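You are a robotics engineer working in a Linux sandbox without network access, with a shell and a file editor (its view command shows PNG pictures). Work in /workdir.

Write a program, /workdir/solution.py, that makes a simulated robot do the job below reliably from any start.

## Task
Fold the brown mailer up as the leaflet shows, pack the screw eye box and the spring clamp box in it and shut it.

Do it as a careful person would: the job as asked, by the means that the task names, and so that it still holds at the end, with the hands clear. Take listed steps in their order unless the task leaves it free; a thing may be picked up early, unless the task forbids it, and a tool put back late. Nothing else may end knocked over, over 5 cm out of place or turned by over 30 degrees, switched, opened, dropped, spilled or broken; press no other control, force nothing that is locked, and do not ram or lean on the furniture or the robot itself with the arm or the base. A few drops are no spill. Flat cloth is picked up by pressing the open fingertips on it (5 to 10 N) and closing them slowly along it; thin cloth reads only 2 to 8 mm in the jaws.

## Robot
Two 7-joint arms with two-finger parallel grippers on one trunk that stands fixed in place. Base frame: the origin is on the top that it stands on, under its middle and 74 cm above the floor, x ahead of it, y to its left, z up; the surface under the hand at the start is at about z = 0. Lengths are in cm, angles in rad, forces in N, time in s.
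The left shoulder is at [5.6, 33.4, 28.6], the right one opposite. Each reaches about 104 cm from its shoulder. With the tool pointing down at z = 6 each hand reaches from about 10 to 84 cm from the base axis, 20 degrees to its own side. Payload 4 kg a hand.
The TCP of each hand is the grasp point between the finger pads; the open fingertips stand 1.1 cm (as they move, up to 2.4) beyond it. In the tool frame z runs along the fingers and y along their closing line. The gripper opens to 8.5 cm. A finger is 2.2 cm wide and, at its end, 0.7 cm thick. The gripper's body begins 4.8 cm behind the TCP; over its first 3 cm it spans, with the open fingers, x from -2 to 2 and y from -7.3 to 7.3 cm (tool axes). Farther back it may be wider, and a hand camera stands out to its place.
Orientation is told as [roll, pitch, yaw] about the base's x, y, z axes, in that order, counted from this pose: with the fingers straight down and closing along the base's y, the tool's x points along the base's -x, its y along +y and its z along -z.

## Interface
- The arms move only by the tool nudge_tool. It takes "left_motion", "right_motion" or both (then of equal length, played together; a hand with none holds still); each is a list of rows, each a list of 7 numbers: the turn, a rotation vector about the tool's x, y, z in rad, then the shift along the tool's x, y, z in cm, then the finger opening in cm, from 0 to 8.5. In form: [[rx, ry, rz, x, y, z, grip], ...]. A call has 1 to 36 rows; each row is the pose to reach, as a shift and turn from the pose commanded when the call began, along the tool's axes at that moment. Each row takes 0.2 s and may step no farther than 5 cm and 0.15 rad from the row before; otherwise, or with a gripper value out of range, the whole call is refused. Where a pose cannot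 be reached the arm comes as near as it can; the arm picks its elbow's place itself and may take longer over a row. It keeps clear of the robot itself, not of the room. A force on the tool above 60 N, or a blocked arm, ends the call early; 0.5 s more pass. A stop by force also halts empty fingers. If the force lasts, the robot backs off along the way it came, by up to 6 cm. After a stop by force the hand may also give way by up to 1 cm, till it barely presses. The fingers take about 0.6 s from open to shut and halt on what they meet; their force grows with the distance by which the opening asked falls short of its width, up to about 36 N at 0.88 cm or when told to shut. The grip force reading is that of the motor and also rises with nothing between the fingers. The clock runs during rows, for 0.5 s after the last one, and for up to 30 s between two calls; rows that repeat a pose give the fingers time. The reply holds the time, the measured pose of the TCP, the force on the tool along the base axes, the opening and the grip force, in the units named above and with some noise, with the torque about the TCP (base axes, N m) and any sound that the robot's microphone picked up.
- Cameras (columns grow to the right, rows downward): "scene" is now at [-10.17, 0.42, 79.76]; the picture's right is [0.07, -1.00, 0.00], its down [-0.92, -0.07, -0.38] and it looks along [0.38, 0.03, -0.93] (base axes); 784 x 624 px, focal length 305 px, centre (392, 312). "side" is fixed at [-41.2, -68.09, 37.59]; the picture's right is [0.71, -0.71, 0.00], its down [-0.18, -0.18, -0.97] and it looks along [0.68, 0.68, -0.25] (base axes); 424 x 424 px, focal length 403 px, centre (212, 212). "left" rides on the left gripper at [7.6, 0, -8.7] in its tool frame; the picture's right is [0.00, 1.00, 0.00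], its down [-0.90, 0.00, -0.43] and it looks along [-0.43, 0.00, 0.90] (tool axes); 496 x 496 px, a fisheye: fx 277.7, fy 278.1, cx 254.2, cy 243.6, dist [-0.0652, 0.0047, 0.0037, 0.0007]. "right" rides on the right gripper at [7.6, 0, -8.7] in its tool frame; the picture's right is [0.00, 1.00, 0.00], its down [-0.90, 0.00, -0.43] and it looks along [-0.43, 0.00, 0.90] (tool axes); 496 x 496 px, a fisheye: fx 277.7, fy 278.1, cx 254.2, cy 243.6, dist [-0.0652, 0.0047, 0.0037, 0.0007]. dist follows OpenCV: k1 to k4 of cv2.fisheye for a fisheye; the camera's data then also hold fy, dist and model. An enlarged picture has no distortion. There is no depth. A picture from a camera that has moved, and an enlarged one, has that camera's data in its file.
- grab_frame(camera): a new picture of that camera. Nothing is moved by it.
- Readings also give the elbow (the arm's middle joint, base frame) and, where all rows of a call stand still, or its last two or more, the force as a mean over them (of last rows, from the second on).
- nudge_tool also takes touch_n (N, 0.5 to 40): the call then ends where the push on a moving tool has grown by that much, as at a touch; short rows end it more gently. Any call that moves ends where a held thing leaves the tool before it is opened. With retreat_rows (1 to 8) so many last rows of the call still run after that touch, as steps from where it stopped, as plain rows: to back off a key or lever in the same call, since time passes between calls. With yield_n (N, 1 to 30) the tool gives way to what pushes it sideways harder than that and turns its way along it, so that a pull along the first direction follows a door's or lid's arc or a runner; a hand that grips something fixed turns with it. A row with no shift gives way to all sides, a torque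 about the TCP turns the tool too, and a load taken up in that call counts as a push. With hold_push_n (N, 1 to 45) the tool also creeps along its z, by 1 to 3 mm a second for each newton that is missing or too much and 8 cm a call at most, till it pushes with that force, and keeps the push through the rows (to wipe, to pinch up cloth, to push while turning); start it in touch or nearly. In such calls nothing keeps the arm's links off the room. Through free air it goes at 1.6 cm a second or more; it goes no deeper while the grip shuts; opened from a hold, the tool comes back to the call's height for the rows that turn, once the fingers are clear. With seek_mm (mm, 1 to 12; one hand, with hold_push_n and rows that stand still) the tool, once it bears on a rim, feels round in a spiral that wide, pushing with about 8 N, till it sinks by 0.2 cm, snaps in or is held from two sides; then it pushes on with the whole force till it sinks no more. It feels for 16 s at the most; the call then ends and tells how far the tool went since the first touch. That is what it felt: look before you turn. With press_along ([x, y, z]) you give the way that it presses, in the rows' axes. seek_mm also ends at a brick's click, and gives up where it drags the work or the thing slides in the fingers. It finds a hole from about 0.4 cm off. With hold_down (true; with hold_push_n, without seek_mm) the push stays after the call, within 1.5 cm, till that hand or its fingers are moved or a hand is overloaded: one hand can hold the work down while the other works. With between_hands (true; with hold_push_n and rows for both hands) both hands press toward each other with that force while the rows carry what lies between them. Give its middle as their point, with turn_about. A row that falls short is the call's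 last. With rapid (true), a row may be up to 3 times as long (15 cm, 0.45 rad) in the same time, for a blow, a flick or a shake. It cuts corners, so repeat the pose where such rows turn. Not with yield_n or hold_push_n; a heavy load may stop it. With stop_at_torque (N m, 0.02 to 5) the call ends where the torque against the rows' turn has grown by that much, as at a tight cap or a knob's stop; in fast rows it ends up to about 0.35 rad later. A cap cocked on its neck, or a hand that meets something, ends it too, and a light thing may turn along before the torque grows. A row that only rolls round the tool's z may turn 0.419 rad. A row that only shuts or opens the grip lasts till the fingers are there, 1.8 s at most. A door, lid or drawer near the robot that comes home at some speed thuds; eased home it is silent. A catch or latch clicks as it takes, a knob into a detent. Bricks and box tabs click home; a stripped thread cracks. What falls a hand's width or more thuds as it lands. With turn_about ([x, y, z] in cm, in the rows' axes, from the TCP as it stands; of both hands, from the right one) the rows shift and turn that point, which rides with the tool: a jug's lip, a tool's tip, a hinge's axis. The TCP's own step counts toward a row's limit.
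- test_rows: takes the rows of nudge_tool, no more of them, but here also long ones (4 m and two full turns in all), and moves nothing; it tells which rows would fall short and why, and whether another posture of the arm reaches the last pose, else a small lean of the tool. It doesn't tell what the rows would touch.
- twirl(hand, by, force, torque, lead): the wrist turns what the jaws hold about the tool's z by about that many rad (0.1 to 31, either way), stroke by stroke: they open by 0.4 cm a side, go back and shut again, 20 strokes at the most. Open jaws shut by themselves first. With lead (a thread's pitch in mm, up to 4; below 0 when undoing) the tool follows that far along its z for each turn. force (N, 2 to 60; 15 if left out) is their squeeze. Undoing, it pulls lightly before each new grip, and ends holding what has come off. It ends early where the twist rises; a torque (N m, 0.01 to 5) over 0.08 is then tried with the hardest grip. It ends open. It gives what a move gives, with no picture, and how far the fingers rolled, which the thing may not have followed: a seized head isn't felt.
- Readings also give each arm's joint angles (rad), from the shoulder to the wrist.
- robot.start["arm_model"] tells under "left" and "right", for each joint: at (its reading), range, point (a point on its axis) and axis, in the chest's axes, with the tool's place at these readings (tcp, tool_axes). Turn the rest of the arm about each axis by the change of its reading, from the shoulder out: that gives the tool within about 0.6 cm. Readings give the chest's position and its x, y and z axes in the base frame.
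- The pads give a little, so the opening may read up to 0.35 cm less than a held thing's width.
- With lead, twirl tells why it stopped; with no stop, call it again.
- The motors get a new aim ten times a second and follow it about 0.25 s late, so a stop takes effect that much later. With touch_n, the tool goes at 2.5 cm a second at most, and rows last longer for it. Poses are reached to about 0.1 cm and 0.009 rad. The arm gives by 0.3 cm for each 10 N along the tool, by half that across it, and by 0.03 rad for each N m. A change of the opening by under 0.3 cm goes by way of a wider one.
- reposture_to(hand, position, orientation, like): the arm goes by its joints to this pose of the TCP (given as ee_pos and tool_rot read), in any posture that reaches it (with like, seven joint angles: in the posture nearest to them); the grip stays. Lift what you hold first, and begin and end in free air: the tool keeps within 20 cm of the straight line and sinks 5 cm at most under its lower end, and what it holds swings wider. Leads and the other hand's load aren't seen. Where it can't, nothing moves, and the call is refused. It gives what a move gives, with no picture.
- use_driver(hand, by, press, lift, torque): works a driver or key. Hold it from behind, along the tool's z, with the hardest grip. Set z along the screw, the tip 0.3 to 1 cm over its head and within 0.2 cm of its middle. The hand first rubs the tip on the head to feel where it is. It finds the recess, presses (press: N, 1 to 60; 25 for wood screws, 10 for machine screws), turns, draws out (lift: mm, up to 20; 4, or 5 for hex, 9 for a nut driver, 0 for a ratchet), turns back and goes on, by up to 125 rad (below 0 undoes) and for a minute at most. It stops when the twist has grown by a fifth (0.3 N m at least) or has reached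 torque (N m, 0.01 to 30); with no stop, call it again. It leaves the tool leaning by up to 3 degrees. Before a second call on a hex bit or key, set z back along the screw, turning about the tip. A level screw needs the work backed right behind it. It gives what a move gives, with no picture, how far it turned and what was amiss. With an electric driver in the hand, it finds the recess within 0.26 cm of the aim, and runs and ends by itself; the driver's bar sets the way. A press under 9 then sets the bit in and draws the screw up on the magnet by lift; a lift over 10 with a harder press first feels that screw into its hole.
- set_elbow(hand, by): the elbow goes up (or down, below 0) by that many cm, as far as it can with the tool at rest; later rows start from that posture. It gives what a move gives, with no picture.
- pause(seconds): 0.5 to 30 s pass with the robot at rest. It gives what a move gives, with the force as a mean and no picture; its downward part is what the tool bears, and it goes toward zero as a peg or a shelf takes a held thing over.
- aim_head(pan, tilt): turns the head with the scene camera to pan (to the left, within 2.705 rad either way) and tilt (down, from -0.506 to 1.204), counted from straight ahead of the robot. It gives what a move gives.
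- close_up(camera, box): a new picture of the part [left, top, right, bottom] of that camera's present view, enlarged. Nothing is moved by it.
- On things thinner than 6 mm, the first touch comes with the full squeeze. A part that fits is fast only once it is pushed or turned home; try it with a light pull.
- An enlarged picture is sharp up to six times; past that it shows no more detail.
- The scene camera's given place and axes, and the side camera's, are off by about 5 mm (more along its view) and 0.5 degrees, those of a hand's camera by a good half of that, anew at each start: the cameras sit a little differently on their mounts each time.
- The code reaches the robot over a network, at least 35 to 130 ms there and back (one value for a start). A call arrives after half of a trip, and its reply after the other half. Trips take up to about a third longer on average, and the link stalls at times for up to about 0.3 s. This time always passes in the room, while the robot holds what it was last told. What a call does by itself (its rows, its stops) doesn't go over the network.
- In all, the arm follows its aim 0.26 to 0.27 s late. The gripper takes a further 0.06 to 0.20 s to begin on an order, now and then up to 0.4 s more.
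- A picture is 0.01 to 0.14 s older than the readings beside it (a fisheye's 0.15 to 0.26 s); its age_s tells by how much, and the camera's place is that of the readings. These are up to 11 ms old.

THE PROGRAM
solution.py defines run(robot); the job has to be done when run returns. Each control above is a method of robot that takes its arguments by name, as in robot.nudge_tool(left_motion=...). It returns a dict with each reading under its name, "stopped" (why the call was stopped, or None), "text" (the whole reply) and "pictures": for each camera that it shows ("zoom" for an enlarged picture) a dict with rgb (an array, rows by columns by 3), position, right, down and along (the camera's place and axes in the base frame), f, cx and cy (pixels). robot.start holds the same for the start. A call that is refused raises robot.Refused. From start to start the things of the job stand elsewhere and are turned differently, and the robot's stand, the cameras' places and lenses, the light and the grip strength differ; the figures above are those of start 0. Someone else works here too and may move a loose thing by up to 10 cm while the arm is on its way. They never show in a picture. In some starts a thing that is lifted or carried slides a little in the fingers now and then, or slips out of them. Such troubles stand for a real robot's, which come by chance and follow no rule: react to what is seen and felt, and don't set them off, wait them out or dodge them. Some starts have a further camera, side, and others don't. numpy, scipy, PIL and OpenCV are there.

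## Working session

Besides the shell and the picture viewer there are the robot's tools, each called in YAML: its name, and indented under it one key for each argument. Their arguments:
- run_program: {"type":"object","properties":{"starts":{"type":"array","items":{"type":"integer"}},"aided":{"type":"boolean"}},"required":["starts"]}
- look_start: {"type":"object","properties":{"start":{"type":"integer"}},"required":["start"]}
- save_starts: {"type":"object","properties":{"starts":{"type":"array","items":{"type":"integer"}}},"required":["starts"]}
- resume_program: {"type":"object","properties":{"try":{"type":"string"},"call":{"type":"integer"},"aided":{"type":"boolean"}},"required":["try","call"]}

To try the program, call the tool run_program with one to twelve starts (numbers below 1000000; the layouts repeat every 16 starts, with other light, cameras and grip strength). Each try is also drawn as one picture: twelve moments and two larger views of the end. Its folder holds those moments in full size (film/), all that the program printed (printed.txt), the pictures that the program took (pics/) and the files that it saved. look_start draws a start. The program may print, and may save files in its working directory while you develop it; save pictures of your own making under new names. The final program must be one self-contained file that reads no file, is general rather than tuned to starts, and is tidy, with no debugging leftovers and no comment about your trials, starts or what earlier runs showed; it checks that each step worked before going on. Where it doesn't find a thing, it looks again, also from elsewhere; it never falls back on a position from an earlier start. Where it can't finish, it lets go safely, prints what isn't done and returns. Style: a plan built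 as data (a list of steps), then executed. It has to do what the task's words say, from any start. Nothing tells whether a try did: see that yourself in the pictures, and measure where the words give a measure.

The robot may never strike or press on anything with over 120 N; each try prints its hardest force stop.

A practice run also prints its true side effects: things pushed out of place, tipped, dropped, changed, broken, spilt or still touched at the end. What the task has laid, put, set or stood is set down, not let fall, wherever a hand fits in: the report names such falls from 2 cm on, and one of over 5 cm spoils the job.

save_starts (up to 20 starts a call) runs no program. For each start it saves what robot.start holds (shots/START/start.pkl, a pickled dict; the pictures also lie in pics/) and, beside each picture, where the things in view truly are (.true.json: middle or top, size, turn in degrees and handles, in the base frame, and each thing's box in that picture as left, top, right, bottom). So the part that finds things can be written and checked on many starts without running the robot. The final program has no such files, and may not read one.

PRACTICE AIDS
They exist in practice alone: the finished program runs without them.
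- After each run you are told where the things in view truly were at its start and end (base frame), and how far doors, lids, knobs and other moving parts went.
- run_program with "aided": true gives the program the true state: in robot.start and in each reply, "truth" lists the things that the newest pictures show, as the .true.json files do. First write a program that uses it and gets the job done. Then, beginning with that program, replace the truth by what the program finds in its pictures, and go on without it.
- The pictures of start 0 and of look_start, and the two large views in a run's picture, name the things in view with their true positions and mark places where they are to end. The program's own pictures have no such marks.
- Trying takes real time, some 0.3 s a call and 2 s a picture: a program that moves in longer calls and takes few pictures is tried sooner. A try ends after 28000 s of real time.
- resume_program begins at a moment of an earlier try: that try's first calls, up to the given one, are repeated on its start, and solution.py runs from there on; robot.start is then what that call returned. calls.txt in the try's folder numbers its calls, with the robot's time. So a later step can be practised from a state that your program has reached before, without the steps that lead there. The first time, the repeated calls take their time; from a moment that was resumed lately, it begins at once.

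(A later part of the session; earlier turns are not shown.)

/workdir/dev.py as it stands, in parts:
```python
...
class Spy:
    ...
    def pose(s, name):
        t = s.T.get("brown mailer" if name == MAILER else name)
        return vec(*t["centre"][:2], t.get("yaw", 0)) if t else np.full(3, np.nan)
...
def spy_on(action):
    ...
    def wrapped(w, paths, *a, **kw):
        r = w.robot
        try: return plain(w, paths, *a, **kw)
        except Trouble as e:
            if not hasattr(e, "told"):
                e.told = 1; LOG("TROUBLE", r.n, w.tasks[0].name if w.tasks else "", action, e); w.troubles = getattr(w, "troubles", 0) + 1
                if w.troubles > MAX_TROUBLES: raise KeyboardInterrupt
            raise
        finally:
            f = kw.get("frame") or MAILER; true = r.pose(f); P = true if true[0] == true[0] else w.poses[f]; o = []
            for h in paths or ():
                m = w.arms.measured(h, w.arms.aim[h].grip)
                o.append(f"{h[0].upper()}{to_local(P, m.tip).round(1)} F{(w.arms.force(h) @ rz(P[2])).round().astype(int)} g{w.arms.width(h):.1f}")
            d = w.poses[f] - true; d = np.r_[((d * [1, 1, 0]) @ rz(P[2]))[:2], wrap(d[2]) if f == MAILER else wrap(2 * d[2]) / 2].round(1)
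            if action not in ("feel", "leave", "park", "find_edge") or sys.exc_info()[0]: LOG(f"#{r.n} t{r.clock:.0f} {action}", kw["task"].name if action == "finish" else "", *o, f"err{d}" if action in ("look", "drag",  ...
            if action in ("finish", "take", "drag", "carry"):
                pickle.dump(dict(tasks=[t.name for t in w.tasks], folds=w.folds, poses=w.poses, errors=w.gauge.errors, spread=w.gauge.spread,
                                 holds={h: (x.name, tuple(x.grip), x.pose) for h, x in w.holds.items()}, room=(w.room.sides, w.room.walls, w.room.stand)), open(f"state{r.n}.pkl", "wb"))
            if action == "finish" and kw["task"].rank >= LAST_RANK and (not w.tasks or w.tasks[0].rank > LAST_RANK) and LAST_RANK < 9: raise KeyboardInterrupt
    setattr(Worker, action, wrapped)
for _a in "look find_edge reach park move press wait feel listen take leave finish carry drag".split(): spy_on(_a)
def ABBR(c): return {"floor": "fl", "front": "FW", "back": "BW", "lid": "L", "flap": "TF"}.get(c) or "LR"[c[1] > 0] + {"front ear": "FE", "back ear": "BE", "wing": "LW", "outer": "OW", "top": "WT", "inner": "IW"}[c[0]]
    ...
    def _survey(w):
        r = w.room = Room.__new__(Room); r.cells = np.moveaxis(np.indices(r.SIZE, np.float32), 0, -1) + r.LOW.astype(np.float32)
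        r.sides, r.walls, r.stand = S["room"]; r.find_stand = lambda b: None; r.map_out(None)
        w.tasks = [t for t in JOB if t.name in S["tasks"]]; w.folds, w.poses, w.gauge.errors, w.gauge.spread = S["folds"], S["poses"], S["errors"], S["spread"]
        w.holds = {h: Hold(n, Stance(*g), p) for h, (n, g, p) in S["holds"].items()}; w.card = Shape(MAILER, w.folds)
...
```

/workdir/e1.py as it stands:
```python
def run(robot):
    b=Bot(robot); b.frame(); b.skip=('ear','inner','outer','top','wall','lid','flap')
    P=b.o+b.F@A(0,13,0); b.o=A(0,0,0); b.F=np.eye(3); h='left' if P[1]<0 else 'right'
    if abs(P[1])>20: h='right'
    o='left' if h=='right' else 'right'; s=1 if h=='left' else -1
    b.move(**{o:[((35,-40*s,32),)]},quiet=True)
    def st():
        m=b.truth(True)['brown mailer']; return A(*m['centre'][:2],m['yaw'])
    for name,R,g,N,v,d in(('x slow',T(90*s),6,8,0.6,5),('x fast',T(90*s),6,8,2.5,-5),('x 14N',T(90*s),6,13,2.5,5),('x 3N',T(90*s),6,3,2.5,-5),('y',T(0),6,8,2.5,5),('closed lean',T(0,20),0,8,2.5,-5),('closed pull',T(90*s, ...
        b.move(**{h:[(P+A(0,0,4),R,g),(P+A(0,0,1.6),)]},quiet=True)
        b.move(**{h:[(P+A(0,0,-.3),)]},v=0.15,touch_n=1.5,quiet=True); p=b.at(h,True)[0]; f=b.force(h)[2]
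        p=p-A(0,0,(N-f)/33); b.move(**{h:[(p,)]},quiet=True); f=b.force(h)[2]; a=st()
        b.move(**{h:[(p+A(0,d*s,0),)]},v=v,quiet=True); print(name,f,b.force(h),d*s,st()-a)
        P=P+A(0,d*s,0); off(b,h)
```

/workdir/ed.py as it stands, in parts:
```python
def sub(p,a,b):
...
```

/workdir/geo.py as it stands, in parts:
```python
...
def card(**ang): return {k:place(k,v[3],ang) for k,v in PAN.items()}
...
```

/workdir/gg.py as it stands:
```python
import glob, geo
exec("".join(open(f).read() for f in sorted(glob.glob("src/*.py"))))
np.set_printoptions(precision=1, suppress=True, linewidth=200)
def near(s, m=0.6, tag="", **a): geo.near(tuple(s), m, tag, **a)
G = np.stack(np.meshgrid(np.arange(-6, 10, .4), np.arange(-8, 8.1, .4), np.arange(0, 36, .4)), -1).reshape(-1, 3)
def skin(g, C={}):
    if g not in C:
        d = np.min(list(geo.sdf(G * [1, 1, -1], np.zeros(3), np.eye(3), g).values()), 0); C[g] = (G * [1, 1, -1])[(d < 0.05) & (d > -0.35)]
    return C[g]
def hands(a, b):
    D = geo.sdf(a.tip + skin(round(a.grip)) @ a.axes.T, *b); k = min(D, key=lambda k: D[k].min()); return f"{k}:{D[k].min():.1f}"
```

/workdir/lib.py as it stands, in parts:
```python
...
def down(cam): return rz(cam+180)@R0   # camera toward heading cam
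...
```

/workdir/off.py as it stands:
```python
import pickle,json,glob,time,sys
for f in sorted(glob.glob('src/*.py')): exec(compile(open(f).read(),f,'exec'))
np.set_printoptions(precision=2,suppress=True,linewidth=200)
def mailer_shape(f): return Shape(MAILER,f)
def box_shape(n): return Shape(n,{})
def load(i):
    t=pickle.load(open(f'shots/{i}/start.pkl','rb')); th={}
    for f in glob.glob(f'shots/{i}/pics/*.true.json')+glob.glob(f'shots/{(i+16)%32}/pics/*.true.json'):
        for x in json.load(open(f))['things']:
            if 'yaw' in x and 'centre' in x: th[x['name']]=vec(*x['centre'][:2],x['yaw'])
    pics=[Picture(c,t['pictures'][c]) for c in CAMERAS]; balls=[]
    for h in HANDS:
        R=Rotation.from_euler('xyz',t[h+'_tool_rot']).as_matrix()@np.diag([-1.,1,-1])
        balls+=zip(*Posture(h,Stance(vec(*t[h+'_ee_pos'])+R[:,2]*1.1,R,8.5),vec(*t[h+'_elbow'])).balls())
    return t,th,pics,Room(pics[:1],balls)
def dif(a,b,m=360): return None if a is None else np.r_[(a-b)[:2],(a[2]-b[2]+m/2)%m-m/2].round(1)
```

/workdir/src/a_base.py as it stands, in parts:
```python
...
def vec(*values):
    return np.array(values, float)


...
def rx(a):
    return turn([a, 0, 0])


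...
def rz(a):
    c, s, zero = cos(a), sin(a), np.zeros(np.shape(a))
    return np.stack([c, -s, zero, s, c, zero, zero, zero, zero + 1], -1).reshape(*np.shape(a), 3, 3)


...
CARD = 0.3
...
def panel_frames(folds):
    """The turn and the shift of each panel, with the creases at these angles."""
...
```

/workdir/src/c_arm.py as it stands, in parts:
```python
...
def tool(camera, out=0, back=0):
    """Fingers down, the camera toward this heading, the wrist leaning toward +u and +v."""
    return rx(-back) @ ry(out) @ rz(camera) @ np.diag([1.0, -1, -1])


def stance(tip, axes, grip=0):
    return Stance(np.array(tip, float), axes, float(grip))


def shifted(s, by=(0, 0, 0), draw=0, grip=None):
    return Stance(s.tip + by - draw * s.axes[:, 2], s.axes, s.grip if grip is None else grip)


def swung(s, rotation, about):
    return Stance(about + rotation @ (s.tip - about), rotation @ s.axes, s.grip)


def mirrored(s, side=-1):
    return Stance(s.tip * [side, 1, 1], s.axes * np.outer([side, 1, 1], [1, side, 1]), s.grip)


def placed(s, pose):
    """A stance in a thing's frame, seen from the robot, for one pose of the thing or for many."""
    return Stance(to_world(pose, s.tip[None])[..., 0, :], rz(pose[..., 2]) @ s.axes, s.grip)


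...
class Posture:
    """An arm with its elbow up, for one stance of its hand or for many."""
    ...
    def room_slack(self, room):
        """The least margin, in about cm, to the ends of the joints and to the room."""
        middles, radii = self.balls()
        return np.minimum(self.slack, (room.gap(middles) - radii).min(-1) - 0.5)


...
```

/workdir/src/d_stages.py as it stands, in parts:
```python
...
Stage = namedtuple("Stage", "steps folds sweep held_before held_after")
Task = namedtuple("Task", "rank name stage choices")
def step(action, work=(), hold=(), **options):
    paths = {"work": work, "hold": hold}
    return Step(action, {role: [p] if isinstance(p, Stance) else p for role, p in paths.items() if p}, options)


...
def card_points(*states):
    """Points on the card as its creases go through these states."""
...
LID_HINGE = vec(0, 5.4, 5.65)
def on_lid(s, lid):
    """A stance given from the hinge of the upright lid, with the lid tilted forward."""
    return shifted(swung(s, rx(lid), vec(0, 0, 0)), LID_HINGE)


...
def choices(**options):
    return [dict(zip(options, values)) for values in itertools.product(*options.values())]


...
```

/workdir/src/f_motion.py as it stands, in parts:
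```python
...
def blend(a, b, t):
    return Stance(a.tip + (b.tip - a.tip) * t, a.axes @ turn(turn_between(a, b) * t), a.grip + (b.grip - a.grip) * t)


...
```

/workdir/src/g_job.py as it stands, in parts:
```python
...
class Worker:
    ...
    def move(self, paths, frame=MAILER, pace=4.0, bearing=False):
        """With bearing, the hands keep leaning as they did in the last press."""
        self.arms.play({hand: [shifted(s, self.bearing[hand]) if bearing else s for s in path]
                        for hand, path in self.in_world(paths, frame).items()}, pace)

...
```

```bash
cd /workdir && cp -r src old/src_ctx8a && grep -n "press\|move" runs/060_start1/log.txt | tail -12 | cut -c1-220; cat > /tmp/e.py <<'E'
from ed import sub
sub('d',('def shut(folds, side):','def choices('),'''def over_lid(lid, radius, gap=0.0):
    """The shut fingers bear on the lid, this far from its hinge."""
    return stance(LID_HINGE + rx(lid) @ vec(-3.5, 0.15 + gap, radius) + [0, 1.1, 0.1], tool(-90, -14))


def wings(folds, side):
    """Both hands fold the wings in and tilt the lid, and one presses it down. The wings then hold it ajar."""
    def wing(angle, lid=0, grip=0.0, draw=0.0):
        s = swung(stance((10.8, 0, 5.8), tool(0), grip), rz(-angle), vec(8.2, 0, 0))
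        return shifted(on_lid(s, lid), draw=draw)

    def both(action, path, **options):
        return step(action, work=path, hold=[mirrored(s) for s in path], **options)

    drawn = wing(90, 42, 2.5, 4.2)
    away = [wing(90, 42, 2.5)] * 3 + [drawn, shifted(drawn, (4.5, 0, 0.5), grip=1)]
    steps = [
        both("reach", [wing(0, 0, 4.5, 6)]),
        step("look"),
        both("move", [wing(0, 0, 4.5, 6), wing(0, 0, 4.5), wing(0, 0, 1.5), wing(0), wing(0)]),
        both("feel", [wing(0)], what="wing"),
        both("move", [wing(a) for a in (15, 30, 45, 60, 75, 93)]
             + [wing(93, 10), wing(93, 20), wing(92, 31), wing(90, 42)]),
        step("move", hold=[mirrored(s) for s in away]
             + [stance((-13, 2, 14), tool(-90, -5)), over_lid(42, 7.5, 2), over_lid(42, 7.5)], pace=3),
        step("move", work=away + [stance((12, -9, 16.5), tool(-90, 8))], pace=3),
        step("move", hold=[over_lid(50, 7)] + [over_lid(lid, 6.6) for lid in (60, 73, 86)], pace=0.6),
        step("wait", seconds=1.5),
        step("move", hold=[over_lid(60, 6.6), over_lid(60, 5, 3)], pace=1.5),
    ]
    after = {**folds, "front": 90, "back": 90, "lid": 66, ("wing", 1): 90, ("wing", -1): 90}
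    return Stage(steps, after, card_points(folds), False, False)


def flap_edge(folds):
    rotation, shift = panel_frames(folds)["flap"]
    return rotation @ vec(0, 26, CARD / 2) + shift


def shut(folds, side):
    """One hand backs the mailer while the other pushes the flap's edge in over the front wall.
    That hand then bears on the wall, and the flap slides down its fingers as the lid is pressed."""
    def guide(v, z, back=-4):
        """The shut fingers, with their rear face at v."""
        return stance((2.8, v - 1.1, z + 0.2), tool(-90, 17, back))

    def backstop(gap, z=3.2):
        return stance((-0.5, 6.6 + gap, z), tool(-90, -17, 4), 8.5)

    _, v, z = edge = flap_edge(folds)
    steps = [
        step("reach", work=guide(v - 3, z + 3, 10), hold=backstop(1.5, 9)),
        step("look"),
        step("move", hold=[backstop(1.5), backstop(0)], pace=1.5),
        step("meet_flap", work=[guide(v - 3, z - 1.4, 10), guide(v - 0.3, z - 1.7, 10), guide(-7.7, z - 2.9, 7),
                                guide(-6.9, 6.2, 3), guide(-4.6, 6)], edge=edge, shares=(1, 1, 0.6, 0, 0)),
        step("press", work=guide(-4.6, 5.55), push=(0, 4, -18)),
        step("move", hold=[backstop(1.5), backstop(1.5, 9), over_lid(42, 6.6, 2), over_lid(42, 6.6)], pace=2.5),
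        step("move", hold=[over_lid(lid, 6.6) for lid in (55, 66, 77)], pace=0.6),
        step("move", work=[guide(-4.6, 6.3), guide(-6.5, 7), guide(-7, 11)], pace=1.5),
        step("move", hold=over_lid(88, 6.6), pace=0.5),
        step("press", hold=over_lid(90, 6.6), push=(0, 0, -12)),
        step("wait", seconds=1.5),
        step("move", hold=over_lid(90, 6.6, 5), pace=1.5),
    ]
    return Stage(steps, {**folds, "lid": 90, "flap": 90}, card_points(folds), False, False)


''')
sub('d','''    Task(9, "shut the lid", shut, choices(side=(1, -1))),''','''    Task(9, "tuck in the wings", wings, choices(side=(1, -1))),
    Task(10, "tuck in the flap and shut the lid", shut, choices(side=(1, -1))),''')
sub('d','range(98, -19, -29)','range(98, -11, -27)')
sub('d','{**folds, "flap": 2}','{**folds, "flap": 12}')
sub('e','regrip = regrip + (0 if folds else np.inf)','regrip = regrip + (0 if folds and folds.get("lid", 0) < 30 else np.inf)')
sub('g','''    def wait(self, _, seconds):''','''    def meet_flap(self, paths, edge, shares):
        """The stances are meant for the flap's edge at this place; each makes up for its share of what that is off by."""
        off = flap_edge(self.card.folds) - edge
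        self.move({hand: [shifted(s, off * share) for s, share in zip(path, shares)] for hand, path in paths.items()}, pace=0.6)

    def wait(self, _, seconds):''')
E
python3 /tmp/e.py 2>&1 || (cp /tmp/e.py e1.py && python3 e1.py); cat ed.py; cat mk; sed -i 's/and LAST_RANK < 9/and LAST_RANK < 10/; s/w.tasks = \[t for t in JOB if t.name in S\["tasks"\]\]/w.tasks = [t for t in JOB if t.name in S["tasks"] or (t.rank > 8 and "shut the lid" in S["tasks"])]/' dev.py
cat > /tmp/a.py <<'E'
exec(open('gg.py').read())
F={"back":90,"front":90,"flap":12}
W=wings(F,1)
for S,first in ((W.steps,5),(shut(W.folds,1).steps,1)):
  now={}
  for i,(a,paths,o) in enumerate(S):
    for k in range(max(map(len,paths.values()),default=0)):
        old=dict(now); now.update({h:p[min(k,len(p)-1)] for h,p in paths.items()})
        if i>=first: print(i,k,[hands(*(blend(old[h],now[h],t) for h in now)) for t in (.5,1)],end="; ")
  print()
print(flap_edge(W.folds))
E
PYTHONPATH=. python3 /tmp/a.py
```

```text
160:#282 t496 move  L[ 9.7  5.2 22.2] F[0 0 0] g3.0  L=-1 TF=8 
163:#285 t503 move  R[-5.5 -6.8  9. ] F[ 0  0 -1] g5.0   
167:#291 t510 move  L[10.7  5.4 11.6] F[-1  0  0] g0.3 R[-10.6   5.4  11.4] F[0 1 0] g0.3  LLW=1 
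168:#294 t516 move  L[ 8.2 -0.7  8.4] F[2 0 2] g0.3 R[-8.2 -0.4  8.3] F[-2  2  2] g0.3  LLW=90 L=41 RLW=90 
169:#295 t521 move  R[-3.4  1.8 11. ] F[0 0 1] g0.0  LLW=87 TF=5 
170:#296 t525 move  L[ 3.9 -4.1 19. ] F[0 0 0] g0.0  RLW=87 TF=9 
171:#297 t530 move  L[ 3.2 -8.1  6.4] F[0 1 1] g0.0 R[-3.3 -1.8  7.8] F[0 0 0] g0.0 err[ 0.3 -1.7 -8.9] L=80 TF=33 
172:#298 t532 move  L[  3.  -10.3  12.1] F[0 0 0] g0.0 err[ 0.3 -1.7 -8.9] L=75 TF=22 
173:#299 t533 move  R[-3.4 -3.   6.1] F[0 0 2] g0.0 err[ 0.4 -1.3 -9.9] L=87 
174:#301 t536 press  R[-3.4 -3.1  6. ] F[-1  1  7] g0.0 err[ 0.4 -1.3 -9.9] TF=13 
175:#302 t537 move  R[-3.5 -3.2 11.9] F[1 0 0] g0.0 err[ 0.4 -1.3 -9.9] L=66 
184:TROUBLE 324 shut the lid look the mailer has moved
def sub(p,a,b):
    p={'a':'src/a_base.py','b':'src/b_vision.py','c':'src/c_arm.py','d':'src/d_stages.py','e':'src/e_planner.py','f':'src/f_motion.py','g':'src/g_job.py'}.get(p,p)
    s=open(p).read()
    if isinstance(a,tuple):
        i=s.index(a[0]); j=s.index(a[1],i) if a[1] else len(s); s=s[:i]+b+s[j:]
    else:
        assert a in s,(p,a); s=s.replace(a,b)
    open(p,'w').write(s)
#!/bin/bash
# ./mk final | ./mk [LAST_RANK] [MAX_TROUBLES] [stateN.pkl to resume from]
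if [ "$1" = final ]; then cat src/*.py > solution.py; else (cat src/*.py; echo "LAST_RANK=${1:-9}; MAX_TROUBLES=${2:-1}; STATE='$([ -n "$3" ] && base64 -w0 $3)'"; cat dev.py $X) > solution.py; fi
python3 -m py_compile solution.py; date +%TTraceback (most recent call last):
  File "/tmp/a.py", line 1, in <module>
    exec(open('gg.py').read())
    ~~~~^^^^^^^^^^^^^^^^^^^^^^
  File "<string>", line 1, in <module>
  File "/workdir/geo.py", line 2, in <module>
    from lib import *
  File "/workdir/lib.py", line 1, in <module>
    import numpy as np, cv2, json
ModuleNotFoundError: No module named 'cv2'
```

```bash
cd /workdir && sed -i 's/LAST_RANK=${1:-9}/LAST_RANK=${1:-10}/' mk && grep -c "def wings" src/d_stages.py && python3 /tmp/a.py
```

```text
1
5 0 ['drv-:4.0', 'drv-:3.7']; 5 1 ['drv-:3.7', 'drv-:3.7']; 5 2 ['drv-:3.7', 'drv-:3.7']; 5 3 ['drv-:4.3', 'cpl-:5.4']; 5 4 ['cpl-:7.5', 'drv-:9.6']; 5 5 ['cpl-:10.5', 'cpl-:13.8']; 5 6 ['cpl-:11.0', 'cpl-:8.6']; 5 7 ['cpl-:7.8', 'cpl-:7.1']; 6 0 ['cpl-:6.9', 'cpl-:6.8']; 6 1 ['cpl-:6.8', 'cpl-:6.8']; 6 2 ['cpl-:6.8', 'cpl-:6.8']; 6 3 ['cpl-:7.6', 'cam:7.0']; 6 4 ['cam:9.0', 'cpl-:10.6']; 6 5 ['drv-:10.8', 'mod:10.9']; 7 0 ['mod:10.8', 'mod:10.7']; 7 1 ['mod:10.7', 'mod:10.6']; 7 2 ['mod:10.6', 'mod:10.7']; 7 3 ['mod:10.8', 'mod:10.9']; 9 0 ['mod:10.7', 'mod:10.6']; 9 1 ['mod:10.9', 'mod:11.4']; 
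2 0 ['mod:9.2', 'mod:9.9']; 2 1 ['mod:9.3', 'mod:8.8']; 3 0 ['mod:8.2', 'mod:7.9']; 3 1 ['mod:6.9', 'cam:5.9']; 3 2 ['cam:5.4', 'cam:4.9']; 3 3 ['cam:4.7', 'cam:4.5']; 3 4 ['cam:4.0', 'cam:3.5']; 4 0 ['cam:3.4', 'cam:3.4']; 5 0 ['cam:4.0', 'cam:4.7']; 5 1 ['cam:4.5', 'cam:5.4']; 5 2 ['cam:6.2', 'drv-:6.6']; 5 3 ['drv-:6.0', 'drv-:5.5']; 6 0 ['drv-:5.1', 'drv-:4.8']; 6 1 ['cpl-:4.6', 'cpl-:4.4']; 6 2 ['cpl-:4.1', 'cpl-:3.9']; 7 0 ['cpl-:3.9', 'cpl-:3.8']; 7 1 ['cam:4.3', 'cam:4.2']; 7 2 ['cam:4.2', 'mod:4.0']; 8 0 ['mod:3.6', 'mod:3.3']; 9 0 ['mod:3.3', 'mod:3.2']; 11 0 ['cam:4.4', 'cam:4.1']; 
[ 0.  -8.7 10.9]
```

```bash
cd /workdir && python3 - <<'E'
from ed import sub
sub('d','tool(-90, 17, back)','tool(-90, 14, back)')
sub('d','tool(-90, -17, 4), 8.5','tool(-90, -14, 4), 8.5')
sub('dev.py','look find_edge reach','look find_edge meet_flap reach')
E
./mk 10 0 runs/060_start1/state284.pkl
```

```text
17:54:43
```

resume_program:
  try: "060_start1"
  call: 284
  aided: true

```text
start 1: the program ran to its end; ended at 583 s after 52 calls; force stops 0; side effects: none; picture: runs/064_start1/film.png
truly, at the start (base frame, cm): brown mailer middle [22.4, -18.3, 0.2], turned 121.0 degrees; screw eye box middle [19.0, -56.7, 1.0], turned 118.0 degrees; brown mailer inside top [22.1, -18.5, 0.3], turned 121.0 degrees; spring clamp box middle [17.7, 12.7, 0.9], turned -158.0 degrees; brown mailer front wall middle [29.4, -14.1, 0.2], turned to 0.0 degrees (shut 90.0, open 0.0); brown mailer right front ear middle [23.3, -4.4, 0.2], turned to -0.0 degrees (shut 90.0, open 0.0); brown mailer left front ear middle [35.2, -23.8, 0.2], turned to -0.0 degrees (shut 90.0, open 0.0); brown mailer right outer wall middle [16.1, -8.0, 0.2], turned to -0.0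 degrees (shut 90.0, open 0.0); brown mailer right wall top middle [14.5, -5.4, 0.2], turned to 0.0 degrees (shut 90.0, open 0.0); brown mailer right inner wall middle [12.9, -2.8, 0.2], turned to 0.0 degrees (shut 90.0, open 0.0); brown mailer left outer wall middle [28.7, -28.6, 0.2], turned to -0.0 degrees (shut 90.0, open 0.0); brown mailer left wall top middle [30.3, -31.3, 0.2], turned to 0.0 degrees (shut 90.0, open 0.0); brown mailer back wall middle [15.5, -22.6, 0.2], turned to -0.0 degrees (shut 90.0, open 0.0); brown mailer right back ear middle [9.7, -12.8, 0.2], turned to 0.0 degrees (shut 90.0, open 0.0); brown mailer left inner wall middle [31.9, -33.9, 0.2], turned to 0.0 degrees (shut 90.0, open 0.0); brown mailer left back ear middle [21.5, -32.2, 0.2], turned to 0.0 degrees (shut 90.0, open 0.0)
truly, at the end (base frame, cm): brown mailer middle [30.1, -8.1, 0.2], turned 75.0 degrees; screw eye box middle [29.2, -11.5, 1.3], turned 165.0 degrees; brown mailer inside top [29.8, -8.0, 0.3], turned 75.0 degrees; brown mailer left wall top middle [27.9, -16.8, 5.7], turned to 80.3 degrees (shut 90.0, open 0.0); brown mailer left lid wing middle [28.0, -16.1, 3.4], turned to 88.9 degrees (shut 90.0, open 0.0); brown mailer right wall top middle [32.4, 0.6, 5.7], turned to 81.7 degrees (shut 90.0, open 0.0); brown mailer left outer wall middle [27.8, -17.1, 2.9], turned to 89.6 degrees (shut 90.0, open 0.0); brown mailer left inner wall middle [28.0, -16.5, 3.1], turned to 98.8 degrees (shut 90.0, open 0.0); brown mailer lid middle [30.1, -8.1, 5.4], turned to 91.1 degrees (shut 90.0, open 0.0); brown mailer right lid wing middle [32.2, -0.1, 3.4], turned to 88.8 degrees (shut 90.0, open 0.0); brown mailer right outer wall middle [32.5, 1.0, 2.9], turned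 to 89.5 degrees (shut 90.0, open 0.0); brown mailer right inner wall middle [32.3, 0.3, 3.1], turned to 97.4 degrees (shut 90.0, open 0.0); brown mailer front wall middle [35.4, -9.5, 2.9], turned to 89.0 degrees (shut 90.0, open 0.0); brown mailer tuck flap middle [35.1, -9.4, 2.8], turned to 88.4 degrees (shut 90.0, open 0.0); brown mailer right front ear middle [35.4, -0.1, 2.8], turned to 89.5 degrees (shut 90.0, open 0.0); brown mailer back wall middle [25.0, -6.8, 2.9], turned to 91.4 degrees (shut 90.0, open 0.0)
truly, parts that move: brown mailer front wall turns from 90 (shut) to 0 (open) degrees: 0 at the start, 0 to 90 on the way, 89 at the end; brown mailer right front ear turns from 90 (shut) to 0 (open) degrees: -0 at the start, -0 to 89.5 on the way, 89.5 at the end; brown mailer left front ear turns from 90 (shut) to 0 (open) degrees: -0 at the start, -0 to -0 on the way, -0 at the end; brown mailer right outer wall turns from 90 (shut) to 0 (open) degrees: -0 at the start, -0 to 89.6 on the way, 89.5 at the end; brown mailer right wall top turns from 90 (shut) to 0 (open) degrees: 0 at the start, 0 to 81.7 on the way, 81.7 at the end; brown mailer right inner wall turns from 90 (shut) to 0 (open) degrees: 0 at the start, 0 to 97.4 on the way, 97.4 at the end; brown mailer left outer wall turns from 90 (shut) to 0 (open) degrees: -0 at the start, -0 to 89.6 on the way, 89.6 at the end; brown mailer left wall top turns from 90 (shut) to 0 (open) degrees: 0 at the start, 0 to 80.4 on the way, 80.3 at the end
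The mailer is packed and shut.
```

```bash
cd /workdir && ./lg 1 45 220
```

```text
runs/064_start1
 seen/true LWT 90/80
#9 reach L[10.7 5.5 17.7] g4.5 R[-10.8 5.4 17.4] g4.5 BW=91 FW=90 LIW=99 LLW=6 LOW=90 LWT=80 RFE=90 RIW=97 ROW=90 RWT=82 TF=8 
 seen/true LWT 90/80
#12 look err[-0 -0 0.1] 411/441,0.01
#13 L[10.9 5.3 11.3] g0.3 R[-11 5.3 11.5] g0.3 LLW=-1 
#16 L[8.2 -0.6 8.2] F[-4 -1 2] g0.3 R[-8.2 -0.8 8.3] F[5 1 0] g0.3 LLW=89 L=40 RLW=90 
#17 R[-3.8 1.2 11.6] F[1 2 1] g0.0 
#18 L[12.1 -9.1 16.4] g0.0 LLW=87 RLW=86 
#19 R[-3.7 -0.3 6.6] F[1 0 4] g0.0 L=82 
#21 R[-3.8 3.7 11.1] g0.0 L=60 
 seen/true LWT 90/80
#24 finish tuck in the wings 307/319,0.00
 seen/true LWT 90/80
#30 look err[-0 -0.1 0.3] 184/201,0.01
#31 L[0.5 6.6 2.9] g8.5 
#32 R[-2.6 -5.8 6.3] F[-1 -3 0] g0.0 L=49 TF=103 
#32 meet_flap R[-2.6 -5.8 6.3] F[-1 -3 0] g0.0 
#34 press R[-2.6 -5.7 5.6] F[-1 -3 16] g0.0 TF=108 
#35 L[3.5 2.2 10.8] g0.0 
#36 L[3.4 0.1 7.7] F[1 4 9] g0.0 L=71 TF=111 
#37 R[-2.1 -8.8 11.2] g0.0 err[-0.1 -0.5 6.3] L=75 TF=101 
#38 L[3.2 -0.4 6.1] F[-1 0 2] g0.0 err[-0.1 -0.5 7.3] L=86 TF=94 
#41 press L[3.2 -0.4 5.6] F[1 0 11] g0.0 err[-0.1 -0.5 7.3] L=91 TF=88 
#43 L[3.3 -0.2 10.8] g0.0 err[-0.1 -0.5 7.3] 
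 seen/true LWT 90/80
#46 finish tuck in the flap and shut the lid 352/377,0.01
END 52 583.0 7 BW=91 FW=89 LIW=99 LLW=89 LOW=90 LWT=80 L=91 RFE=90 RIW=97 RLW=89 ROW=90 RWT=82 TF=88
```

```bash
cd /workdir; cp -r src old/src_ctx8b; cat dr dry.py; rm -rf /tmp/plans; time ./dr 0 1 2 3 4 21 6 7 8 9 10 11 12 13 14 15 2>&1 | cut -c1-260
```

```text
#!/bin/bash
export OMP_NUM_THREADS=1 OPENBLAS_NUM_THREADS=1; echo "$@" | xargs -n1 -P2 sh -c 'python3 dry.py $0 2>&1 | grep -v "^  drag" | tail -${T:-12}'
exec(open('off.py').read()); import os,hashlib
exec(open('t5.py').read().split("exec(open('off.py').read())")[1].split("if __name__")[0])
class DryArms(Arms):
    rows=0
    def measured(s,h,g): return opened(s.aim[h],g) if hasattr(s,'aim') else Arms.measured(s,h,g)
    def send(s,rows,rapid):
        last=s.aim
        for r in rows:
            for h in r: assert norm(tcp(r[h])-tcp(last[h]))<(15 if rapid else 5) and norm(turn_between(last[h],r[h]))<(25 if rapid else 8.5)
            last=r
        s.aim.update(rows[-1]); s.rows+=len(rows)+3; s.reply=dict(s.reply)
        for h in rows[0]:
            p=Posture(h,s.aim[h]); s.reply[h+'_elbow']=p.limbs[6]; s.reply[h+'_joint angles']=[0]*6+[np.radians(p.last_joint)*(1 if h=='right' else -1)]
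        return len(rows)
    def raise_elbow(s,h): pass
    def press(s,g,f): s.play({h:[x] for h,x in g.items()})
    def repose(s,h,g):
        a=s.polar(h); s.aim[h]=g; s.send([{h:g}],1); s.rows+=abs(s.polar(h)-a).max()/4
    def wait(s,t): s.rows+=5*t
    def route(s,h,g,*a):
        m,c=Arms.route(s,h,g,*a); s.note=(h,round(m,1),c[0].round(),c[-1].round()); 
        if m<-0.5:
            P=Posture(h,from_polar(h,np.linspace(c[:-1],c[1:],4,axis=1).reshape(-1,6),4)); b,r=P.balls()
            s.note+=('\n via',c[2].round(),*['\n '+str(np.minimum(x,9).round().astype(int)) for x in (P.slack,P.room_slack(a[0]),ball_gap(b,r,*s.balls(OTHER[h]))+1,(a[1].query(b)[0]-r).min(-1))])
        if -1.5<m<-0.5: print('   tight',*s.note)
        return m,c
class Dry(Worker):
    def pictures(s,*a): return []
    def locate(s,n,p,shape=None): s.card=Shape(MAILER,s.folds)
    def finish(s,_,task,folds): s.tasks.remove(task); s.folds=folds; s.card=Shape(MAILER,folds)
    def feel(s,*a,**k): pass
    listen=check=regauge=feel
    def drag(s,_,goal):
        while True:
            pose=s.poses[MAILER]; lack=vec(*(goal-pose)[:2],wrap(goal[2]-pose[2])); size=max(norm(lack[:2])/6,abs(lack[2])/20)
            if size<.17: return
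            st=pose+np.linspace(0,2,7)[:,None]*lack/max(size,1); T=s.drag_touches(st); s.reach({h:[above(x,2.5)] for h,x in T.items()})
            s.arms.play({h:[placed(above(x,4),st[-1])] for h,x in T.items()}); s.poses[MAILER]=st[3]; print('  drag',[T[h].tip[:2] for h in T])
class R: pass
os.makedirs('/tmp/plans',exist_ok=True); H=hashlib.md5(''.join(open(f).read() for f in sorted(glob.glob('src/[a-e]*.py'))).encode()).hexdigest()[:6]
for i in map(int,sys.argv[1:]):
    t,th,pics,room=load(i); p=th['brown mailer']; room.map_out([to_world(p,o) for o in mailer_shape({}).outlines])
    r=R(); r.start=t; w=Dry(r); w.arms=DryArms(r); w.room=room; w.card=Shape(MAILER,{}); R.Refused=KeyError; w.poses.update({MAILER:p,**{n:th[n] for n in BOXES}}); f=f'/tmp/plans/{i}_{H}'
    try:
        if not os.path.exists(f):
            P=Planner(room,w.poses,JOB); S=P.plan({}); pickle.dump(S,open(f,'wb')); print(i,round(P.solve(JOB,{})[0][0,P.cell(p)]),show(P,S,p) if os.environ.get('V') else '')
        for a,paths,o in pickle.load(open(f,'rb')): getattr(w,a)(paths,**o)
        w.stand_clear(); print(i,'ok',w.arms.rows//5,'s',flush=True)
    except Trouble as e: print(i,'TROUBLE',w.tasks[:1] and w.tasks[0].name,a,e,*w.arms.note,flush=True)
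0 545 
   tight right -0.7 [  35.   30.    4. -114.    0.   -0.] [  43.   33.    2. -122.    0.   -0.] 
 via [  31.   32.    8. -114.    0.   -0.] 
 [6 7 7 8 8 8 8 8 8 7 7 7 7 7 7 7] 
 [5 5 4 4 4 4 4 5 5 4 4 4 4 5 4 5] 
 [ 4  5  4  4  4  4  5  6  6  5  5  4  4  2  0 -1] 
 [4 5 6 8 8 8 8 8 8 8 8 8 8 6 4 2]
0 TROUBLE raise the front wall drag the blank is out of reach of one hand right 2.3 [  24.   27.    4. -103.    0.   -0.] [ 58.  31.   2. -77.   0.  -0.]
1 316 
1 ok 416.0 s
2 355 
2 ok 457.0 s
3 498 
   tight left -0.7 [47. 34.  4. 90.  0. -0.] [ 12.  32.   4. -15.   0.   6.] 
 via [29. 44.  8. 38.  0.  3.] 
 [9 9 9 9 9 9 9 9 9 9 9 9 9 9 9 8] 
 [5 5 5 5 5 4 5 5 5 5 5 5 5 5 5 5] 
 [ 9  9  9  9  9  9  9  9  9  9  5 -1 -1 -1  0 -1] 
 [4 5 7 8 8 8 8 8 8 8 8 8 8 6 5 4]
3 ok 518.0 s
4 1060 
4 TROUBLE raise the front wall drag the blank is out of reach of one hand left 2.2 [   3.   43.    6. -136.    0.   -0.] [ -51.   35.    2. -102.    0.   -0.]
21 443 
   tight right -1.3 [  42.   36.   25. -140.    0.   -0.] [  68.   54.   17. -167.    0.   -0.] 
 via [  55.   44.   21. -153.    0.   -0.] 
 [4 4 4 4 4 3 3 2 2 1 1 0 0 0 0 0] 
 [4 4 4 4 4 3 3 2 2 1 1 0 0 0 0 0] 
 [ 9  9  9  9  9  9  9  8  8  5  1 -2 -2 -2 -2 -2] 
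 [9 9 9 9 9 9 9 9 9 9 5 3 3 3 3 3]
21 ok 493.0 s
6 556 
6 ok 510.0 s
7 414 
7 ok 389.0 s
8 416 
8 ok 449.0 s
9 477 
9 ok 527.0 s
10 523 
10 ok 528.0 s
11 540 
11 ok 480.0 s
13 475 
13 ok 453.0 s
12 731 
12 ok 561.0 s
14 523 
14 ok 483.0 s
15 927 
15 ok 658.0 s
real	2m48.530s
user	5m17.313s
sys	0m10.656s
```

```bash
cd /workdir && cat t5.py off.py | cut -c1-260; rm -rf /tmp/plans; V=1 T=40 ./dr 0 4 12 15 2>&1 | grep -v "^ \[\|^ via\|tight" | cut -c1-900
```

```text
exec(open('off.py').read())
def detail(P,steps,pose):
    m={}
    for moved,st in key_stances([s for s in steps if 'frame' not in s.options]):
        ps={h:Posture(h,placed(s,pose)) for h,s in st.items()}
        for h in moved:
            p=ps[h]; b,r=p.balls(); sp=norm(p.wrist-SHOULDER[h]); k=h[0].upper()
            d={k+'near':sp-24.6,k+'far':71.5-sp,k+'j7':(168-abs(p.last_joint))/7,k+'room':(P.room.gap(b)-r).min()-.5}
            if p.slack<min(list(d.values())[:3])-1e-6: d[k+'oth']=p.slack
            for a,v in d.items(): m[a]=min(m.get(a,9),v)
        if len(ps)==2: a,b=ps.values(); m['arms']=min(m.get('arms',9),ball_gap(a.limbs,a.limb_radii,b.limbs,b.limb_radii)+1)
    return ','.join(f'{k}{v:.1f}' for k,v in m.items() if v<1.2)
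def show(P,S,p):
    o=[];cur=[]
    for s in S:
        a,paths,op=s; cur.append(s)
        if a=='carry': o.append('>'*(len(op['corners'])-1)+'(%d,%d,%d)'%(*op['corners'][-1][:2],wrap(op['corners'][-1][2]))); p=op['corners'][-1]; cur=[]
        if a=='drag': o.append('DRAG(%d,%d,%d)'%tuple(op['goal'])); p=op['goal']
        if a=='take': h=list(paths)[0]; o.append(h[0].upper()+(op['frame'][:3] if 'frame' in op else '+-'[int(paths[h][0].tip[0]<0)]))
        if a=='leave' and op: o.append('PUT(%d,%d)'%tuple(op['at'][:2]))
        if a=='leave' and paths=={} and not any('frame' in x.options for x in cur): cur=[]
        if a=='finish': o.append(op['task'].stage.__name__[:4]+'['+detail(P,cur,p)+']'); cur=[]
    return ' '.join(o).replace('[]','')
if __name__=='__main__':
  for i in map(int,sys.argv[1:]):
    t,th,pics,room=load(i); sh=mailer_shape({}); p=th['brown mailer']; room.map_out([to_world(p,o) for o in sh.outlines])
    t0=time.time(); P=Planner(room,{MAILER:p,**{n:th[n] for n in BOXES}},JOB)
    try: S=P.plan({})
    except Trouble as e:
        print(i,e,[ (k[0],np.round(v[0].min())) for k,v in P.solved.items()]); continue
    print(i,'%.0fs'%(time.time()-t0),round(P.solve(JOB,{})[0][0,P.cell(p)]),show(P,S,p),flush=True)
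import pickle,json,glob,time,sys
for f in sorted(glob.glob('src/*.py')): exec(compile(open(f).read(),f,'exec'))
np.set_printoptions(precision=2,suppress=True,linewidth=200)
def mailer_shape(f): return Shape(MAILER,f)
def box_shape(n): return Shape(n,{})
def load(i):
    t=pickle.load(open(f'shots/{i}/start.pkl','rb')); th={}
    for f in glob.glob(f'shots/{i}/pics/*.true.json')+glob.glob(f'shots/{(i+16)%32}/pics/*.true.json'):
        for x in json.load(open(f))['things']:
            if 'yaw' in x and 'centre' in x: th[x['name']]=vec(*x['centre'][:2],x['yaw'])
    pics=[Picture(c,t['pictures'][c]) for c in CAMERAS]; balls=[]
    for h in HANDS:
        R=Rotation.from_euler('xyz',t[h+'_tool_rot']).as_matrix()@np.diag([-1.,1,-1])
        balls+=zip(*Posture(h,Stance(vec(*t[h+'_ee_pos'])+R[:,2]*1.1,R,8.5),vec(*t[h+'_elbow'])).balls())
    return t,th,pics,Room(pics[:1],balls)
def dif(a,b,m=360): return None if a is None else np.r_[(a-b)[:2],(a[2]-b[2]+m/2)%m-m/2].round(1)
4 1060 Rscr PUT(50,-29) Lspr PUT(50,36) DRAG(10,14,37) DRAG(14,14,37) R+ fron >>>>(20,-19,137) L+ >>(30,-33,147) back >(30,-37,157) R- >>>(32,-49,87) crea R- >>(24,-35,87) L+ ears >>>(20,20,27) R- >(18,20,27) ears >(20,20,37) side >(20,18,37) L+ >(26,16,87) side[Rnear0.9] >>(22,10,97) Rscr pack Lspr pack R+ >>(18,10,-153) flap >>>(20,0,87) wing[Rj70.8,Rroom0.8] shut[Rroom0.5]
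4 TROUBLE raise the front wall drag the blank is out of reach of one hand left 2.2 [   3.   43.    6. -136.    0.   -0.] [ -51.   35.    2. -102.    0.   -0.]
0 545 Rspr PUT(45,-51) DRAG(13,4,-139) DRAG(13,-7,-139) DRAG(15,-7,-179) DRAG(15,-11,-199) DRAG(21,-15,-199) L+ fron >>(27,-19,171) back crea L+ >(21,-17,161) ears >(23,-17,161) R- >>(23,-9,61) ears[Lnear0.1,Lroom0.8] >>(27,-9,81) side >(25,-7,81) L+ >(27,6,101) side >(27,0,101) Rscr pack Rspr pack L+ >(27,-1,111) flap[Rnear0.8,Roth0.8] >>(25,-3,91) wing shut
0 TROUBLE raise the front wall drag the blank is out of reach of one hand right 2.3 [  24.   27.    4. -103.    0.   -0.] [ 58.  31.   2. -77.   0.  -0.]
12 731 Rspr PUT(51,-28) R- fron[Rroom0.7] >>>>>(19,-18,142) L+ >(31,-34,142) back crea[Lroom1.0] L+ >(27,-30,142) ears >(25,-20,142) R+ >>>>(15,17,12) R- >(15,15,2) ears >>(19,17,32) L+ >(27,11,92) side >(23,7,92) R- >(27,-10,82) side >(21,-10,82) Rscr pack Rspr pack L- >(21,-14,-48) flap >(23,-4,82) wing[Lroom0.8] shut
12 ok 561.0 s
15 927 Lspr PUT(51,34) DRAG(17,4,56) L+ fron L- >>>(19,-28,146) L+ >>(29,-34,146) back >(29,-40,146) R- >(29,-40,126) crea R- >(25,-34,86) L+ ears >>>>>>(21,20,26) R- >>>(15,20,-4) ears >>(21,20,26) L+ >>>(25,10,96) side[Rroom0.9] >(19,6,96) R- >(25,-10,86) side >(19,-8,86) Rscr pack Lspr pack L- >>(17,-14,-44) flap >>>(21,-2,86) wing[Lroom1.0,Rroom0.8] shut
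15 ok 658.0 s
```

View /workdir/v/tops.png

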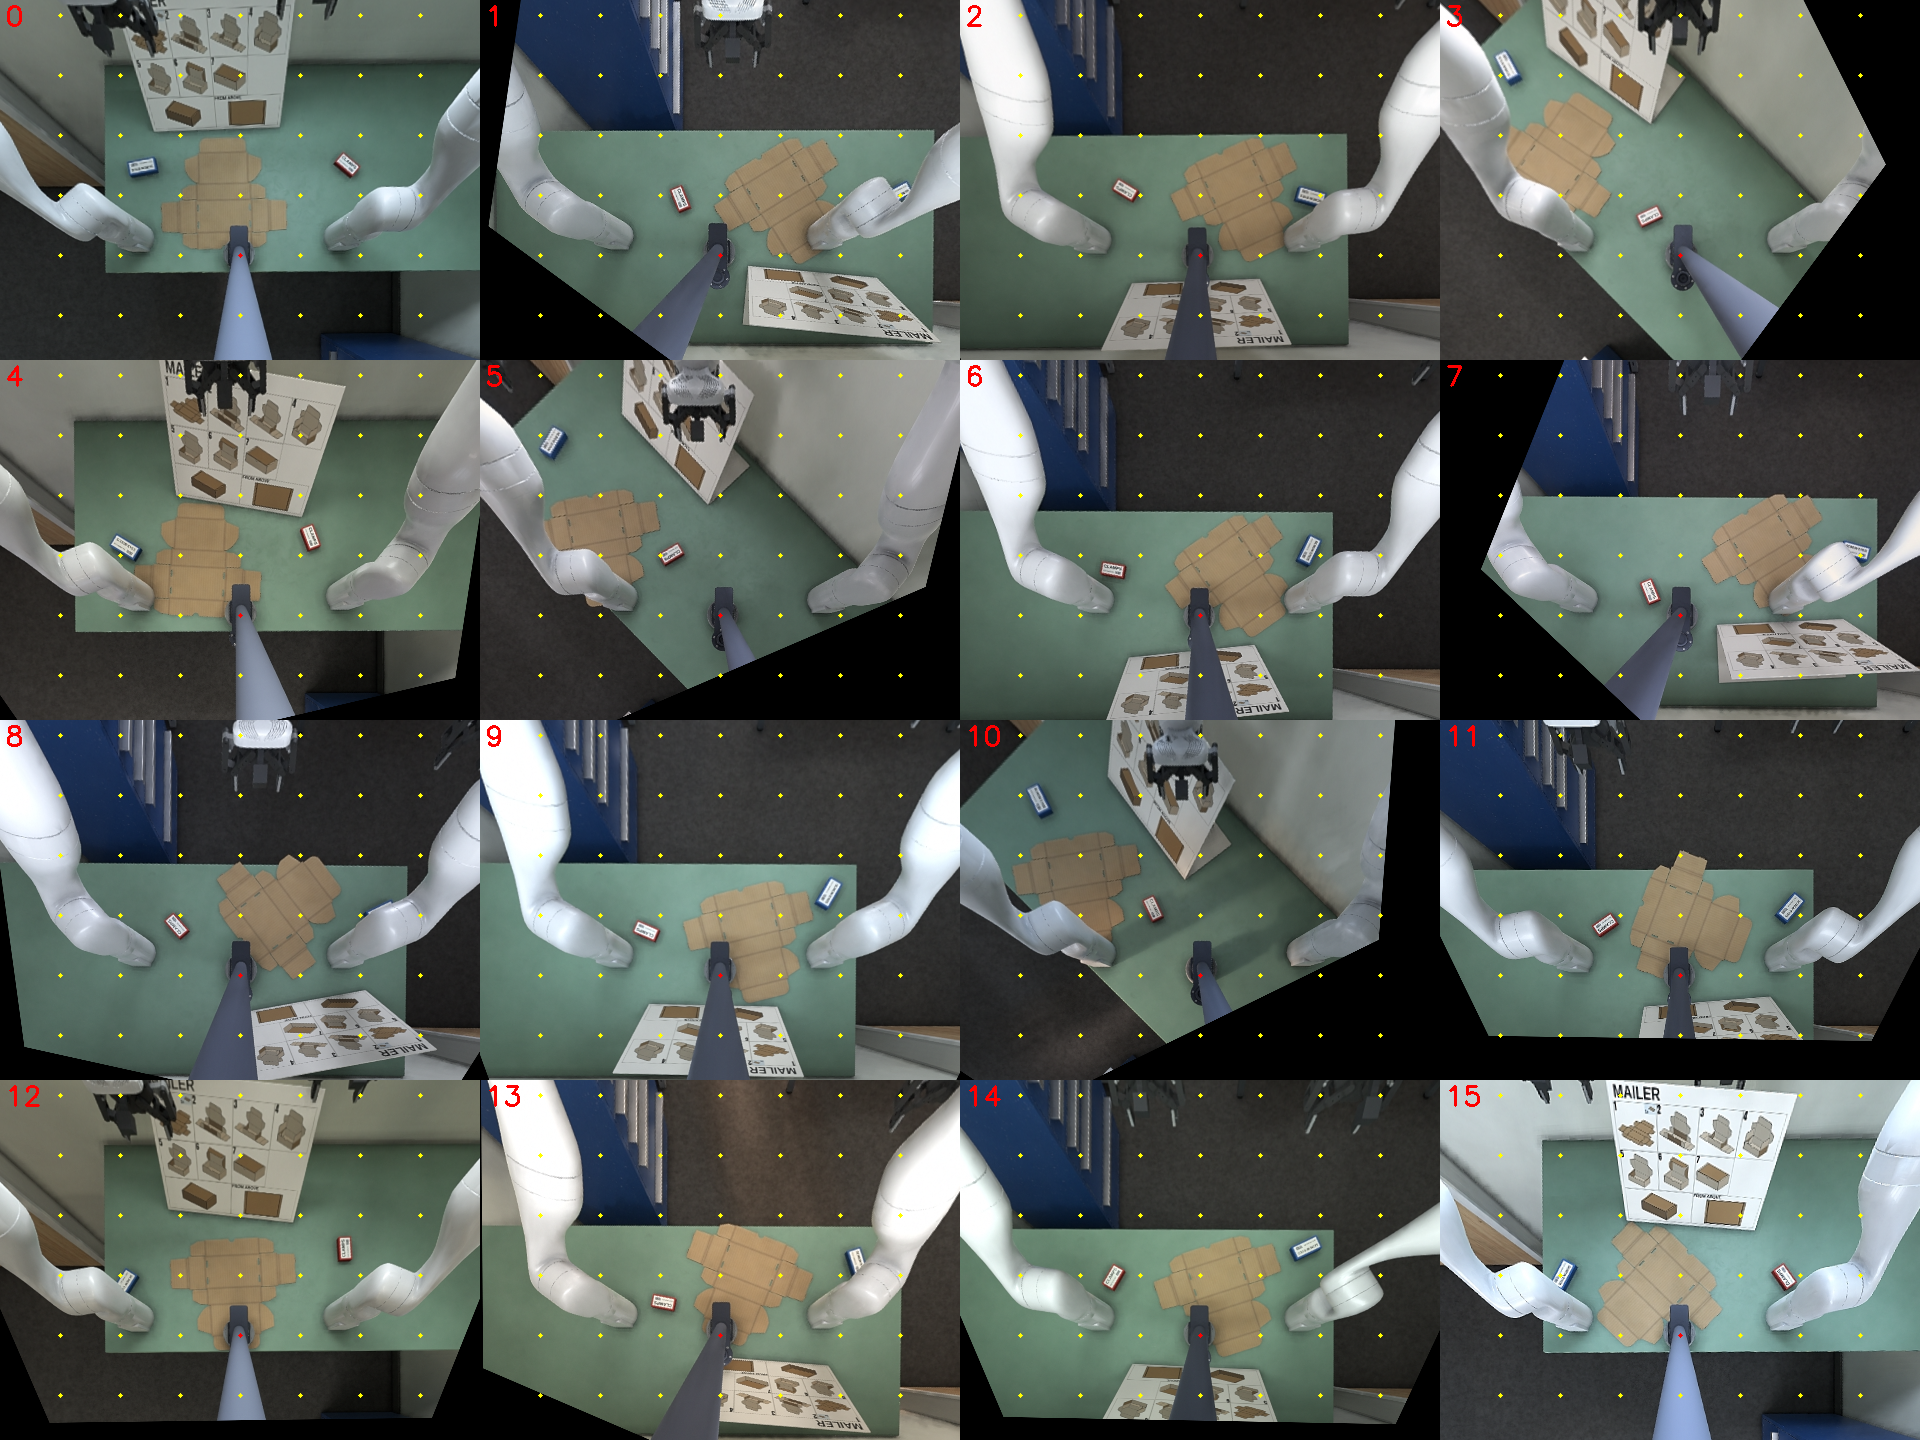

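```bash
cd /workdir && python3 - <<'E'
from ed import sub
sub('dry.py',"print('  drag',[T[h].tip[:2] for h in T])","print('  drag',pose.round(),[T[h].tip[:2] for h in T],[Posture(h,placed(T[h],st)).room_slack(s.room).min().round(1) for h in T])")
E
python3 dry.py 0 | grep -v "^ \[" | cut -c1-200 & python3 dry.py 4 | grep -v "^ \["| cut -c1-200; wait; grep -h "drag\|press" runs/060_start*/log.txt | head -12 | cut -c1-200
```

```text
  drag [ 10.  14. -93.] [array([ 7., 18.]), array([ 0., -2.])] [np.float64(2.5), np.float64(4.4)]
4 TROUBLE raise the front wall drag the blank is out of reach of one hand left 2.2 [   3.   43.    6. -136.    0.   -0.] [ -51.   35.    2. -102.    0.   -0.]
  drag [ 13.   5. -89.] [array([-7., 18.]), array([-3.5, -2. ])] [np.float64(4.5), np.float64(2.1)]
  drag [  13.    5. -109.] [array([-3.5,  2. ]), array([-3.5, 22. ])] [np.float64(3.3), np.float64(3.2)]
  drag [  13.    5. -129.] [array([-3.5,  2. ]), array([-3.5, 22. ])] [np.float64(4.2), np.float64(4.5)]
  drag [  13.    5. -139.] [array([-10.5,   2. ]), array([-7., 18.])] [np.float64(3.9), np.float64(4.2)]
   tight right -0.7 [  35.   30.    4. -114.    0.   -0.] [  43.   33.    2. -122.    0.   -0.] 
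 via [  31.   32.    8. -114.    0.   -0.] 
  drag [  13.   -1. -139.] [array([-17.5,  -2. ]), array([-7., 18.])] [np.float64(4.1), np.float64(2.5)]
  drag [  13.   -7. -139.] [array([10.5,  2. ]), array([-7.,  6.])] [np.float64(0.7), np.float64(1.7)]
0 TROUBLE raise the front wall drag the blank is out of reach of one hand right 2.3 [  24.   27.    4. -103.    0.   -0.] [ 58.  31.   2. -77.   0.  -0.]
#11 t48 press  L[10.4  2.   0.3] F[0 0 5] g4.0 R[-3.5 -6.   0.3] F[ 1 -1  5] g4.1   
#25 t66 press  L[10.5 -2.1  0.3] F[2 0 7] g4.0 R[-10.6  -1.9   0.3] F[0 0 7] g4.1   
#36 t80 press  L[13.9 -2.   0.3] F[ 1 -1  5] g4.0 R[-7.2 -6.1  0.3] F[2 1 6] g4.1   
#40 t83 drag  err[-0.  -0.1 -0.7]  
#49 t102 press  R[-1.8  2.8  0.5] F[-1  3 33] g6.9   
#50 t104 press  L[ 2.4 -9.8  0.2] F[0 0 3] g3.5   
#52 t107 press  L[ 2.4 -9.   0.2] F[ -1 -13   4] g3.7   
#85 t159 press  L[19.   0.3  0.2] F[ 0 -3 27] g7.9   
#174 t329 press  R[-8.9  0.5  6. ] F[ 1  2 13] g0.0  LIW=99 LWT=80 
#208 t388 press  L[9.  0.6 6. ] F[ 0  0 13] g0.0   
#301 t536 press  R[-3.4 -3.1  6. ] F[-1  1  7] g0.0 err[ 0.4 -1.3 -9.9] TF=13 
#56 t106 press  R[-1.9  2.7  0.6] F[ 0  4 30] g6.8   
```

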